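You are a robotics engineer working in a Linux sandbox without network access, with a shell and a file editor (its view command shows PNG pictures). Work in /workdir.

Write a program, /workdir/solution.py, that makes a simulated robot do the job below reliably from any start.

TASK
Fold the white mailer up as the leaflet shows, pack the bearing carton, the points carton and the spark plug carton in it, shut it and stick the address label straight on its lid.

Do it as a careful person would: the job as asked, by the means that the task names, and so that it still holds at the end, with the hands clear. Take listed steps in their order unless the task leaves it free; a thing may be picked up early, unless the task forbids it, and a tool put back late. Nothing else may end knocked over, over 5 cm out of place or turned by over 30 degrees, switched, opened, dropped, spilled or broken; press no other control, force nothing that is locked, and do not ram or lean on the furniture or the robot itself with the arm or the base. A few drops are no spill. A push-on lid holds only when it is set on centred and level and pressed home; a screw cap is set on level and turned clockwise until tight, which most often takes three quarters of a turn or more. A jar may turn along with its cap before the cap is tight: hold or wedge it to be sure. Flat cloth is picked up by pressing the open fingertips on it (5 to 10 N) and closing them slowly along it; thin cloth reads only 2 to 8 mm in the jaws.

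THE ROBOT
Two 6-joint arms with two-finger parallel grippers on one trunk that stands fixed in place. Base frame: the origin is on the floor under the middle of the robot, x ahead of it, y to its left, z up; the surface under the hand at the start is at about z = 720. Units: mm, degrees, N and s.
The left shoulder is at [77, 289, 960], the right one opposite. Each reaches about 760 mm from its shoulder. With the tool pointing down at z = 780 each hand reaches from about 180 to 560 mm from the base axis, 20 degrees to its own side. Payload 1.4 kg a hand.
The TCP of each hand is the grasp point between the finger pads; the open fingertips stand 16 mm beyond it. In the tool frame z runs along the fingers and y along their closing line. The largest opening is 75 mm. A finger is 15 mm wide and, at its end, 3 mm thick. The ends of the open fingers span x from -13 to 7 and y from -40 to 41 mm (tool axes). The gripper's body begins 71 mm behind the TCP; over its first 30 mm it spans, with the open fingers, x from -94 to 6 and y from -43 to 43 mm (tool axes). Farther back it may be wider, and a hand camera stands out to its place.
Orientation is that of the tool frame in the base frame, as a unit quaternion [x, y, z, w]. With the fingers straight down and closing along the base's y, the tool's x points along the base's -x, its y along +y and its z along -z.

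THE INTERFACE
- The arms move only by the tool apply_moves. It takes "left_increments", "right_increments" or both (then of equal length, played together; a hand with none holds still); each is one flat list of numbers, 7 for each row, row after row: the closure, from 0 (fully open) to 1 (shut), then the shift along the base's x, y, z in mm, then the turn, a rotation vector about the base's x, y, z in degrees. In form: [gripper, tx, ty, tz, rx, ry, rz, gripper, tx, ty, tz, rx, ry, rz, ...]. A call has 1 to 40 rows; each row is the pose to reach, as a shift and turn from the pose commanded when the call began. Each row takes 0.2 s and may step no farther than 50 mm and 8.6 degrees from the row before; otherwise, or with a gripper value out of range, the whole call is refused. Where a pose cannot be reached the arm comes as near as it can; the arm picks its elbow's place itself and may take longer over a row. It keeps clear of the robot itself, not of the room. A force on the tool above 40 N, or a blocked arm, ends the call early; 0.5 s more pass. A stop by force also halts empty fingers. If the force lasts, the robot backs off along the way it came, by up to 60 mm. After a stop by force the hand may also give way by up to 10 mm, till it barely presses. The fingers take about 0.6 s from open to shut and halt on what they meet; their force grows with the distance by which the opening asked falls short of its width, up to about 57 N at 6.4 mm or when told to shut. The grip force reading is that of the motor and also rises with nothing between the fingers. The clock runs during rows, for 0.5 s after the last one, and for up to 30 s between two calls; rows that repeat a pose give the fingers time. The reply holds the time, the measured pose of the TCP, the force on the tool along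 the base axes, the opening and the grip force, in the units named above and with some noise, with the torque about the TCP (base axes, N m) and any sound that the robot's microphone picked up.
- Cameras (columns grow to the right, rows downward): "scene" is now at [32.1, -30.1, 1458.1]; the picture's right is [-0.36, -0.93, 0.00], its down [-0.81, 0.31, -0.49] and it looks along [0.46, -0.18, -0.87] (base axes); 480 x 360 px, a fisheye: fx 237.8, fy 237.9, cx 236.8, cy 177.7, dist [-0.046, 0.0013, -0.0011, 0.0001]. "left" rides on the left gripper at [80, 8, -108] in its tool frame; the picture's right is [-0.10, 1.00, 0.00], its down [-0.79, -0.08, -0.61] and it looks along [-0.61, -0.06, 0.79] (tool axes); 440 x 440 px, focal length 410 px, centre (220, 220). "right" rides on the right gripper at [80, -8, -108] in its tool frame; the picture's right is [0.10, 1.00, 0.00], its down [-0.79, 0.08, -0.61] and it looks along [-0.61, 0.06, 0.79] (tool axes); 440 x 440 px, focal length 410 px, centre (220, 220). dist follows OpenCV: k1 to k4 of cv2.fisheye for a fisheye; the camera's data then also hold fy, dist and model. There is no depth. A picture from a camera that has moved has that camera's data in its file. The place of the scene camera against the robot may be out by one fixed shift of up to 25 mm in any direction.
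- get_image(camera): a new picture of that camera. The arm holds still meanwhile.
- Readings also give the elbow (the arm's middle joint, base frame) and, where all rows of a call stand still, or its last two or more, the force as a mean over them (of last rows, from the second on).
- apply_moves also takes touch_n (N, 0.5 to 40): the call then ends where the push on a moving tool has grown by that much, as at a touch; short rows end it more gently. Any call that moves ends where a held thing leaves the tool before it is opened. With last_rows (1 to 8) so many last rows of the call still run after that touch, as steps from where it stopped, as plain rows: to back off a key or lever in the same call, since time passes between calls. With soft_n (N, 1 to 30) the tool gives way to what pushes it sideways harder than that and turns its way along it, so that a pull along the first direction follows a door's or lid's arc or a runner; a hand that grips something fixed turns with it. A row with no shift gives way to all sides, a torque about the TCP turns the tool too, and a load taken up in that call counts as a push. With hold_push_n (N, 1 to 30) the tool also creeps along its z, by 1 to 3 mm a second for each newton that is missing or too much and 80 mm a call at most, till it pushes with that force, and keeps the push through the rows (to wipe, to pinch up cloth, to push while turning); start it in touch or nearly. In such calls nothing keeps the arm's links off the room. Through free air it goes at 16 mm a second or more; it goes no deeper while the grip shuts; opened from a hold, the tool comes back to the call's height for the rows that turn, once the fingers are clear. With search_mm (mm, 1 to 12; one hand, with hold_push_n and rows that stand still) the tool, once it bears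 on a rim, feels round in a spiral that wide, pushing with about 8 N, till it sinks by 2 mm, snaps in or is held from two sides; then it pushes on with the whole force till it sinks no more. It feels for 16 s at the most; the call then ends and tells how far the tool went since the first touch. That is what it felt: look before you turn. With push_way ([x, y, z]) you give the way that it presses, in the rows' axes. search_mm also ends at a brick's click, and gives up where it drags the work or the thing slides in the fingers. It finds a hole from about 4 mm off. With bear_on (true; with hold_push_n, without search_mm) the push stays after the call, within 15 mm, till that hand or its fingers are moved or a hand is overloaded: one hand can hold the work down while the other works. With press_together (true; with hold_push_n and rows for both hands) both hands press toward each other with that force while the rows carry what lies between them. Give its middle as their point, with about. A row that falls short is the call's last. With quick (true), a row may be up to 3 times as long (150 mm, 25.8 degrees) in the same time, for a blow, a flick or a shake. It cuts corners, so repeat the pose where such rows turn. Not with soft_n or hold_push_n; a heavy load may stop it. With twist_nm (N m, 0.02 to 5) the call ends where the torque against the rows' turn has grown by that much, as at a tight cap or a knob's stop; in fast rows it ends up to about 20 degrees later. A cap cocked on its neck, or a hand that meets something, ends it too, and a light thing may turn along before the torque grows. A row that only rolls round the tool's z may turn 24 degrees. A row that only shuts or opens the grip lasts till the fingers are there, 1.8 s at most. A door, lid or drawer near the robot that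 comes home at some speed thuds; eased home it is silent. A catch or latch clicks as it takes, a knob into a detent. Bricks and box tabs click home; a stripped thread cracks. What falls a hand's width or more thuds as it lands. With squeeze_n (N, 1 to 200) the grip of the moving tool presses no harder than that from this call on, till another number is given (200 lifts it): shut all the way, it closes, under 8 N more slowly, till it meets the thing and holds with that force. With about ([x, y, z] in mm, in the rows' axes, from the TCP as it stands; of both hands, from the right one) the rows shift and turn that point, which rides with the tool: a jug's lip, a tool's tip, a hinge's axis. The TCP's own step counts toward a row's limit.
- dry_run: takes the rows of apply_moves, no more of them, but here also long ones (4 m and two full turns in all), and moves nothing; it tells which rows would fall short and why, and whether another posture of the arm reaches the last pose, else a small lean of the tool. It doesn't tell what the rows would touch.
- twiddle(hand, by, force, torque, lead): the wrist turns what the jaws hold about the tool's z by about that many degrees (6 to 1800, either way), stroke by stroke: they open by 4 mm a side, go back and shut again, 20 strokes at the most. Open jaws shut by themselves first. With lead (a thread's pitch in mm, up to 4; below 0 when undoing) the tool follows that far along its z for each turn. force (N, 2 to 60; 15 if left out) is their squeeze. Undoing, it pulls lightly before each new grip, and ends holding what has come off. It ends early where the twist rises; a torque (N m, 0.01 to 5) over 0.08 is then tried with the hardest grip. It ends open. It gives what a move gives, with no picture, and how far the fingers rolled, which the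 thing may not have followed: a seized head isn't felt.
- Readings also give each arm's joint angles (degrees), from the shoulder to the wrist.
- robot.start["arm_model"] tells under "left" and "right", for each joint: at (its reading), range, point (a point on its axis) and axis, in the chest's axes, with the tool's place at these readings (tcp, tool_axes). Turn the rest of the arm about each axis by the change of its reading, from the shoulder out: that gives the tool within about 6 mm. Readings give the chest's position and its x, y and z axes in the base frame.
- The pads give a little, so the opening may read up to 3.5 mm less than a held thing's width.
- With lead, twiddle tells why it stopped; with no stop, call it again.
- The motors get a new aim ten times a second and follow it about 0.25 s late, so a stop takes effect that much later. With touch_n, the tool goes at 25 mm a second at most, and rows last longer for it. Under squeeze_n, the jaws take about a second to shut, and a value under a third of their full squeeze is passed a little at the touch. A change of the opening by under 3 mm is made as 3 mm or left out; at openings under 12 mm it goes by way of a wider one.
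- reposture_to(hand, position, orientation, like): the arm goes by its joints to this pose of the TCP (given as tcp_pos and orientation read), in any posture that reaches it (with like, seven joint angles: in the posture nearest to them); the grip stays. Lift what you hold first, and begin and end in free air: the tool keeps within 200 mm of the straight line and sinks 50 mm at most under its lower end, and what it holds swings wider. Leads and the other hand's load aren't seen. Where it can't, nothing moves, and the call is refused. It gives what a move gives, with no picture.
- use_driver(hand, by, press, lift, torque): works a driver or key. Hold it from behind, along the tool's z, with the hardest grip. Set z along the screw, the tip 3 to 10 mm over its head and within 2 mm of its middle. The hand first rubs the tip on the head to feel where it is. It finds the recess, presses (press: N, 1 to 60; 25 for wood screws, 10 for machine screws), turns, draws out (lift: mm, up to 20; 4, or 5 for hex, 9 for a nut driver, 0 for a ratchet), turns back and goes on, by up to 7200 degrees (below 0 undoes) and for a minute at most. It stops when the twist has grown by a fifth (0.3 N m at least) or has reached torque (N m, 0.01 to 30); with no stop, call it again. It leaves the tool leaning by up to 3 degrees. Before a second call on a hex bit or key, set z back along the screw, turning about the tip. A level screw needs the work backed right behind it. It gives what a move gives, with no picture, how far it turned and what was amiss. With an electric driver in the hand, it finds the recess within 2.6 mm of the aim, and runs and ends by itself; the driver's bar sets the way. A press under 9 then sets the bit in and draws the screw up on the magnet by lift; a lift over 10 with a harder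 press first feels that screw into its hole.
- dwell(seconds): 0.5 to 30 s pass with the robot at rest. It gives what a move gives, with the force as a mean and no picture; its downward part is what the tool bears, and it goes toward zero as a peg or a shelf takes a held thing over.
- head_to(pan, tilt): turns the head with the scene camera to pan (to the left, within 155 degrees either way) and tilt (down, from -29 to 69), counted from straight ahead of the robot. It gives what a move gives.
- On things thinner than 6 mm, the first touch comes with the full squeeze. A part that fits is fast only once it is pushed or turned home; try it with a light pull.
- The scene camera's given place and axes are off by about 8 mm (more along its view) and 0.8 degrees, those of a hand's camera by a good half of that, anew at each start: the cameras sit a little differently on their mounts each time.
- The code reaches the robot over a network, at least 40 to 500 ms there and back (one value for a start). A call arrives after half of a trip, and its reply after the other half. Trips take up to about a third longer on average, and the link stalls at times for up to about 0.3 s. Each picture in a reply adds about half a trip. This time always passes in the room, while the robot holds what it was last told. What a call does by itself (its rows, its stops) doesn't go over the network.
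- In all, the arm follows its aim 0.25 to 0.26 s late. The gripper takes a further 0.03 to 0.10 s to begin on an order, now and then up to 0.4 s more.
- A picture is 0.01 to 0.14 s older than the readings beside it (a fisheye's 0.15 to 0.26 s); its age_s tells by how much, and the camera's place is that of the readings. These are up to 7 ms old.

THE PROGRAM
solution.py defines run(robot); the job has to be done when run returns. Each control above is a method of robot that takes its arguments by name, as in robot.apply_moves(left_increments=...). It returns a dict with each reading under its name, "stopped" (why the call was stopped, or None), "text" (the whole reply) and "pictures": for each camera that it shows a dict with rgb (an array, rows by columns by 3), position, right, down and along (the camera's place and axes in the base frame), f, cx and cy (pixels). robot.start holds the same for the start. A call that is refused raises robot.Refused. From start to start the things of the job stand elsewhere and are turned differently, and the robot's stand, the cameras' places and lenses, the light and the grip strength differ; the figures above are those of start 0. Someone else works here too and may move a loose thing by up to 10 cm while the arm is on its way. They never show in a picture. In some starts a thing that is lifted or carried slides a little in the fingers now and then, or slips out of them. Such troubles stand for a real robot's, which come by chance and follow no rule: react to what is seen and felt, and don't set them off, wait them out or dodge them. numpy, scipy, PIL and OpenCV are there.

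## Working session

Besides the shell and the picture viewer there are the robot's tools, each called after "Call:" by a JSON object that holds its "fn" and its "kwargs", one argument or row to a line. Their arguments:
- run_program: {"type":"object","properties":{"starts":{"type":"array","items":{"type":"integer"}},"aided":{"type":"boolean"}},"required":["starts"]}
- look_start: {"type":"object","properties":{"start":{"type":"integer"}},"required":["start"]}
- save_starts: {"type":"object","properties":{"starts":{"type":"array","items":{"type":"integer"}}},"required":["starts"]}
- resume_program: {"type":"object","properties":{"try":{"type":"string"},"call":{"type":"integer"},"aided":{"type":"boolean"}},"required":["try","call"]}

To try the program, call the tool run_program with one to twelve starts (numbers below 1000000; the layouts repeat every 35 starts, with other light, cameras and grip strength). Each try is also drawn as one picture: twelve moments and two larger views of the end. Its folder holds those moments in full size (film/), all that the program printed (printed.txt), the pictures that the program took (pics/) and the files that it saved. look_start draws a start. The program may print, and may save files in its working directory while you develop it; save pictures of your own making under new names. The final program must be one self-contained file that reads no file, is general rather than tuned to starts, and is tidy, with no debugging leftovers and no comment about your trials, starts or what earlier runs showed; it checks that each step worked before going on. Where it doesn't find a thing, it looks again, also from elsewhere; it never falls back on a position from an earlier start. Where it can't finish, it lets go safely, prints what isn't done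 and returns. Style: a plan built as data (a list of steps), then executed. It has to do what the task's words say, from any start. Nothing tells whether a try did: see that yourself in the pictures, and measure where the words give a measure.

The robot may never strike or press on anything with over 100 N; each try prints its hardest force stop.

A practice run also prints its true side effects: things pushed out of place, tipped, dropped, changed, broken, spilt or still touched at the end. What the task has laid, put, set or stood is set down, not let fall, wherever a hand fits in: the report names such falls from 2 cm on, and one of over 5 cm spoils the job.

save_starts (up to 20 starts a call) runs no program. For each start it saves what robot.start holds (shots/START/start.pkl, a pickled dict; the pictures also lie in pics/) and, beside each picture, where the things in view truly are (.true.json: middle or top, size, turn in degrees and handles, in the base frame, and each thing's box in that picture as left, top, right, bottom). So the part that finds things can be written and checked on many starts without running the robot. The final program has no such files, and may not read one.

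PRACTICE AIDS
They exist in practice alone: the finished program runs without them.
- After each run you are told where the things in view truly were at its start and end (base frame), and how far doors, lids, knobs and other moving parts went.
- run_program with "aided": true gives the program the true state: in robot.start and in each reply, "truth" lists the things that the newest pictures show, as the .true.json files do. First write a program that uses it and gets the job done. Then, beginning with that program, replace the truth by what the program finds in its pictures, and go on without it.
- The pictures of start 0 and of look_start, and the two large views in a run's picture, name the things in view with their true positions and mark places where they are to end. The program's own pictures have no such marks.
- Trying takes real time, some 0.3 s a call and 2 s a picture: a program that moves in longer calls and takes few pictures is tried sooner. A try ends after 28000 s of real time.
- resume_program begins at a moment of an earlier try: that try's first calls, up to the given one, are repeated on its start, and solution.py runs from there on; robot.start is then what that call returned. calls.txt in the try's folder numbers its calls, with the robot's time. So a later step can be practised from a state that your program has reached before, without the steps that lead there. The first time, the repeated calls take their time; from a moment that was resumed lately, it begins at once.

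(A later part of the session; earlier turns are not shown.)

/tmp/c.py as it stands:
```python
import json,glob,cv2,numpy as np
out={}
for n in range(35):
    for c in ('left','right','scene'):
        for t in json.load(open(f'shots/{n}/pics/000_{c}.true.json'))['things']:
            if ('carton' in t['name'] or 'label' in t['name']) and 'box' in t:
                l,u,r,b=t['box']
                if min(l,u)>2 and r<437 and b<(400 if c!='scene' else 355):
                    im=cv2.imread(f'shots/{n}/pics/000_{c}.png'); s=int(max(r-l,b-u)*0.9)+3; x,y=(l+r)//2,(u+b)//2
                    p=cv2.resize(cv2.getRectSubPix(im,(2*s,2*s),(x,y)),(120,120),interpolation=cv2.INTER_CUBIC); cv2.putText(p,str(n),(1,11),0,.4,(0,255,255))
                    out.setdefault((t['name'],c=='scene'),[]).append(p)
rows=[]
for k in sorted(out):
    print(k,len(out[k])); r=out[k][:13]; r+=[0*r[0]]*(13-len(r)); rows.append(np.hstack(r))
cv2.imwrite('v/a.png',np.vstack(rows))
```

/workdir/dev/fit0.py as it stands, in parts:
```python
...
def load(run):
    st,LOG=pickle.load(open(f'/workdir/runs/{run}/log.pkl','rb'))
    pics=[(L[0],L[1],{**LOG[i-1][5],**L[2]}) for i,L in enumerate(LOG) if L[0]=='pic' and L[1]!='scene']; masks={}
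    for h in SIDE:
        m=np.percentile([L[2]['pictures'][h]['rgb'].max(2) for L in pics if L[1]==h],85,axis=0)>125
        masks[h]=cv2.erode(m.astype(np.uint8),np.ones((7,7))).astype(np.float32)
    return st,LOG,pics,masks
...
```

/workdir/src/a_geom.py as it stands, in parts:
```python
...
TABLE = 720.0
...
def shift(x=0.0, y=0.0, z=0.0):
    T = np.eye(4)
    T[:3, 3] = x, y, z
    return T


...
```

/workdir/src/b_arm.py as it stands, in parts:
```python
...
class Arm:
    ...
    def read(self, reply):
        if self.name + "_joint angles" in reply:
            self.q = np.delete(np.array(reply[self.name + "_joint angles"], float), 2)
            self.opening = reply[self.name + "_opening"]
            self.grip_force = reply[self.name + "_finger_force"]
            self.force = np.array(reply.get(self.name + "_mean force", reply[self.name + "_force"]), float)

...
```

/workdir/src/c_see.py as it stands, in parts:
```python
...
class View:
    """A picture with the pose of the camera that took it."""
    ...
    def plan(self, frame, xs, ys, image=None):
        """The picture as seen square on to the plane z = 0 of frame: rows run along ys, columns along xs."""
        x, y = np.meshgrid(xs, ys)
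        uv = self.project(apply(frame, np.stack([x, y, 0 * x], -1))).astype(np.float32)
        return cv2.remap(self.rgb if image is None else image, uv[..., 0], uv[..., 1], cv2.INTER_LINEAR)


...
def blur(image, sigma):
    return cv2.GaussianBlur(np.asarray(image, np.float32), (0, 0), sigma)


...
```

View /workdir/v/a.png

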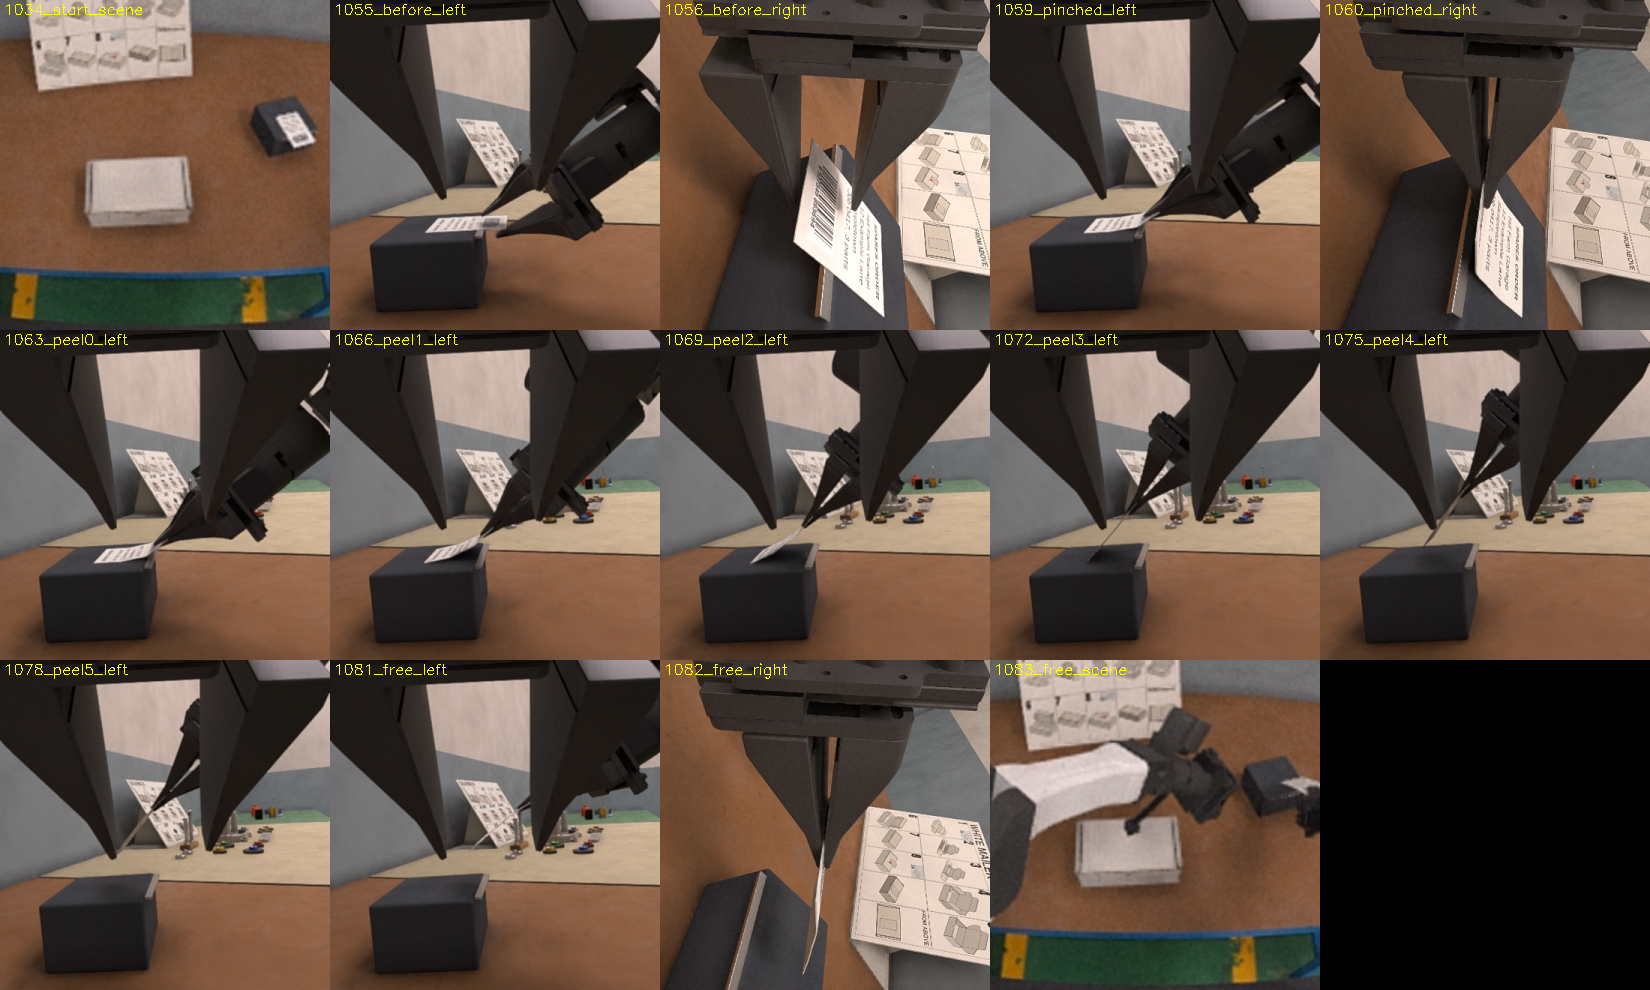

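```bash
cd /workdir && python3 /tmp/c.py >/dev/null
```

```text
(no output)
```

View /workdir/v/a.png

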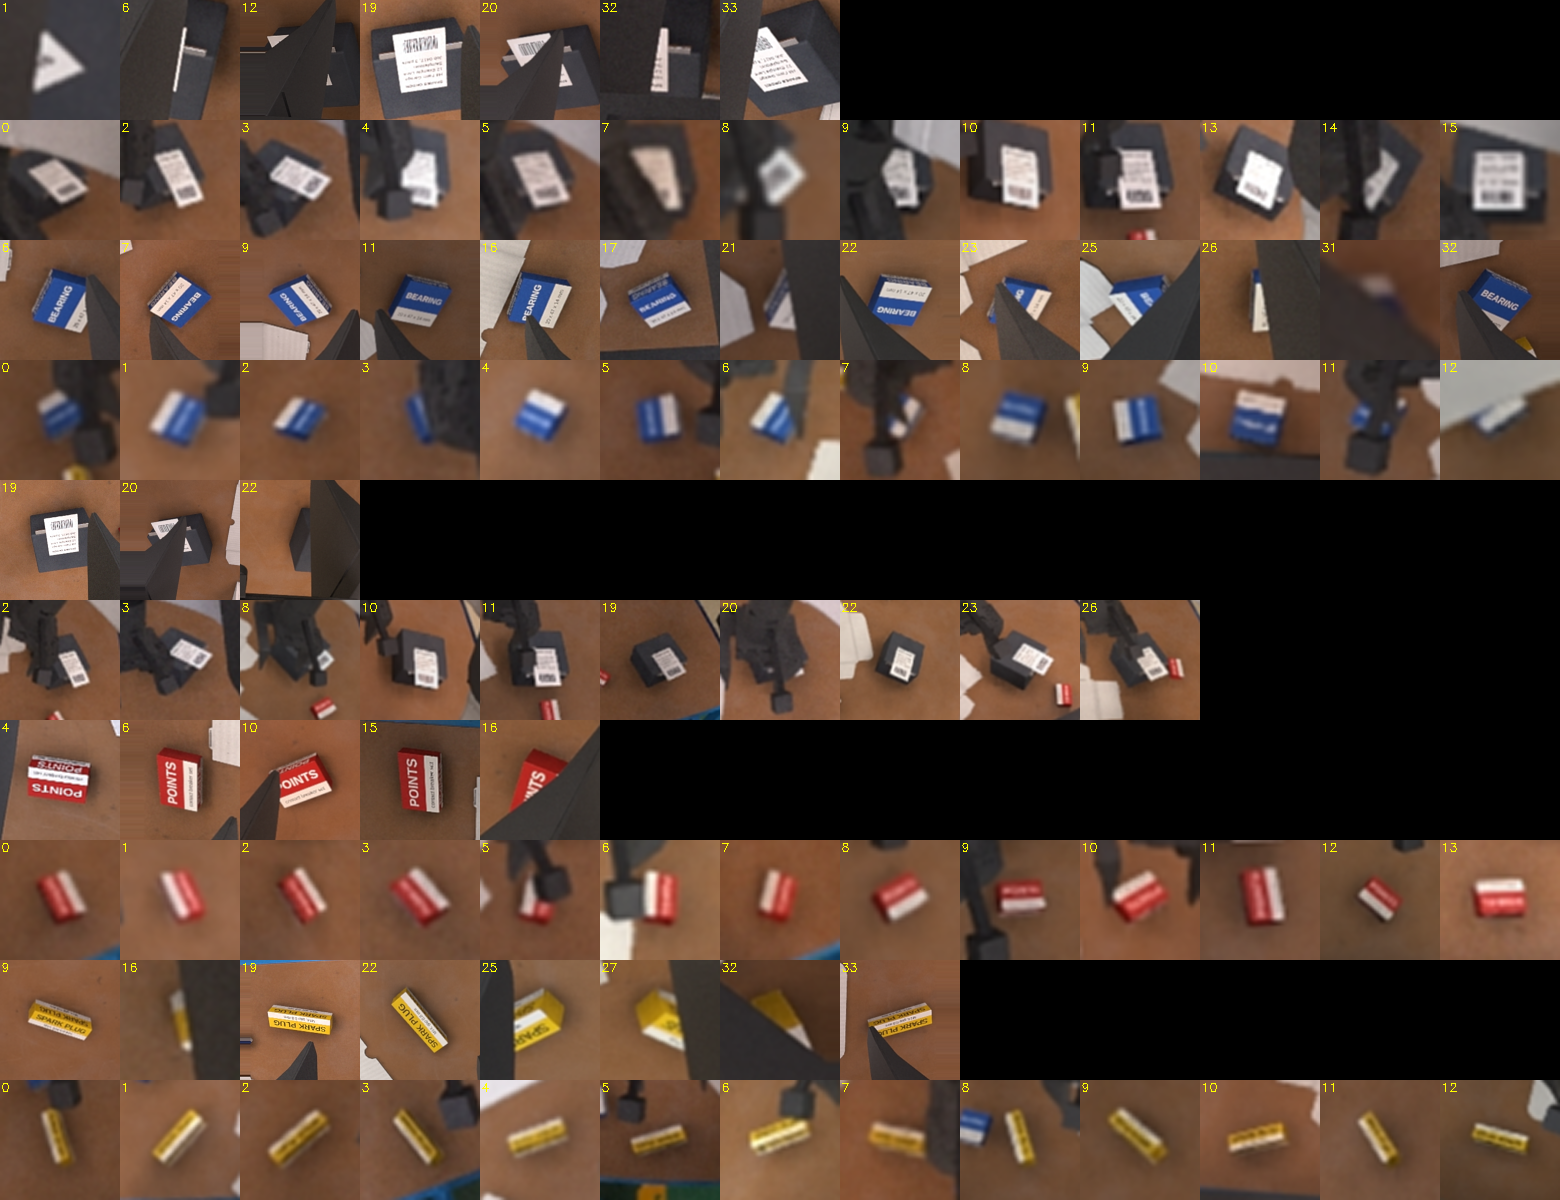

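```bash
cd /workdir && cat > /tmp/c.py <<'E'
import json,glob,cv2,numpy as np,pickle
exec(''.join(open(f).read() for f in sorted(glob.glob('/workdir/src/[abc]_*.py'))))
np.set_printoptions(precision=2,suppress=True,linewidth=200)
S={}
for n in range(35):
    s=pickle.load(open(f'shots/{n}/start.pkl','rb'))
    for c in ('scene','left','right'):
        v=View(s['pictures'][c]); rgb=blur(v.rgb,.8)+3
        p=v.plan(shift(z=TABLE),np.arange(300,700,8.),np.arange(-450,450,8.),rgb).reshape(-1,3); p=p[p[:,1]>20]
        r=p[:,0]/p[:,2]; p=p[r>1.55]
        if len(p)<100: continue
        tab=np.median(p,0); t=np.log(rgb/tab); a,b=t[...,0]-t[...,1],t[...,2]-t[...,1]
        tp=np.log(p/tab); k='S' if c=='scene' else 'H'
        S.setdefault(k+' table',[]).append([*tab,tab[0]/tab[1],tab[0]/tab[2],np.percentile(np.hypot(tp[:,0]-tp[:,1],tp[:,2]-tp[:,1]),90)])
        for th in json.load(open(f'shots/{n}/pics/000_{c}.true.json'))['things']:
            if 'box' not in th: continue
            l,u,r,d=th['box']; sl=np.s_[max(u-2,0):d+3,max(l-2,0):r+3]; A,B,L=a[sl].ravel(),b[sl].ravel(),t[sl][...,1].ravel()
            if len(A)<50: continue
            f={'bearing carton':B-A,'points carton':A,'spark plug carton':-B,'white mailer':L,'address label':L,'label feeder':-L}.get(th['name'])
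            if f is None: continue
            i=np.argsort(-f)[:max(5,len(f)//8)]; S.setdefault(k+' '+th['name'],[]).append([np.median(A[i]),np.median(B[i]),np.median(L[i])])
for k in sorted(S): print(k,len(S[k]),*np.percentile(S[k],[10,50,90],axis=0))
print(np.min(S['S table'],0),np.max(S['S table'],0),np.min(S['H table'],0),np.max(S['H table'],0))
E
python3 /tmp/c.py
```

```text
H address label 17 [-0.37  0.32  0.85] [-0.34  0.34  0.94] [-0.31  0.36  1.01]
H bearing carton 23 [-0.97  0.48 -0.51] [-0.88  0.97 -0.18] [-0.33  1.01 -0.08]
H label feeder 9 [-0.34  0.36 -0.94] [-0.31  0.39 -0.84] [-0.26  0.44 -0.64]
H points carton 15 [ 0.92  0.21 -1.27] [ 1.04  0.25 -0.74] [ 1.12  0.29 -0.61]
H spark plug carton 23 [-0.12 -1.47 -0.03] [-0.07 -1.23  0.29] [-0.02 -0.6   0.65]
H table 70 [104.32  70.82  50.64   1.42   1.97   0.06] [127.44  84.79  60.02   1.49   2.11   0.07] [149.02 103.5   73.04   1.54   2.26   0.09]
H white mailer 62 [-0.32  0.31  0.72] [-0.31  0.32  0.82] [-0.3   0.33  0.88]
S address label 29 [-0.35  0.31  0.84] [-0.33  0.33  0.9 ] [-0.31  0.35  0.97]
S bearing carton 28 [-0.71  0.63 -0.22] [-0.64  0.8  -0.03] [-0.47  0.86  0.04]
S label feeder 10 [-0.3   0.33 -0.86] [-0.28  0.35 -0.71] [-0.24  0.37 -0.69]
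S points carton 33 [ 0.39  0.18 -0.5 ] [ 0.49  0.22 -0.3 ] [ 0.6   0.25 -0.11]
S spark plug carton 32 [-0.13 -0.77  0.23] [-0.11 -0.67  0.33] [-0.1  -0.47  0.39]
S table 35 [107.22  72.84  50.28   1.41   1.94   0.08] [122.09  83.73  60.01   1.47   2.04   0.1 ] [143.25 100.08  71.82   1.54   2.19   0.16]
S white mailer 35 [-0.32  0.3   0.74] [-0.31  0.31  0.79] [-0.3   0.32  0.85]
[101.78  70.09  48.57   1.35   1.77   0.08] [156.2  107.16  76.56   1.57   2.36   0.22] [92.76 61.97 41.87  1.24  1.58  0.02] [161.21 110.65  82.98   1.62   2.45   0.16]
```

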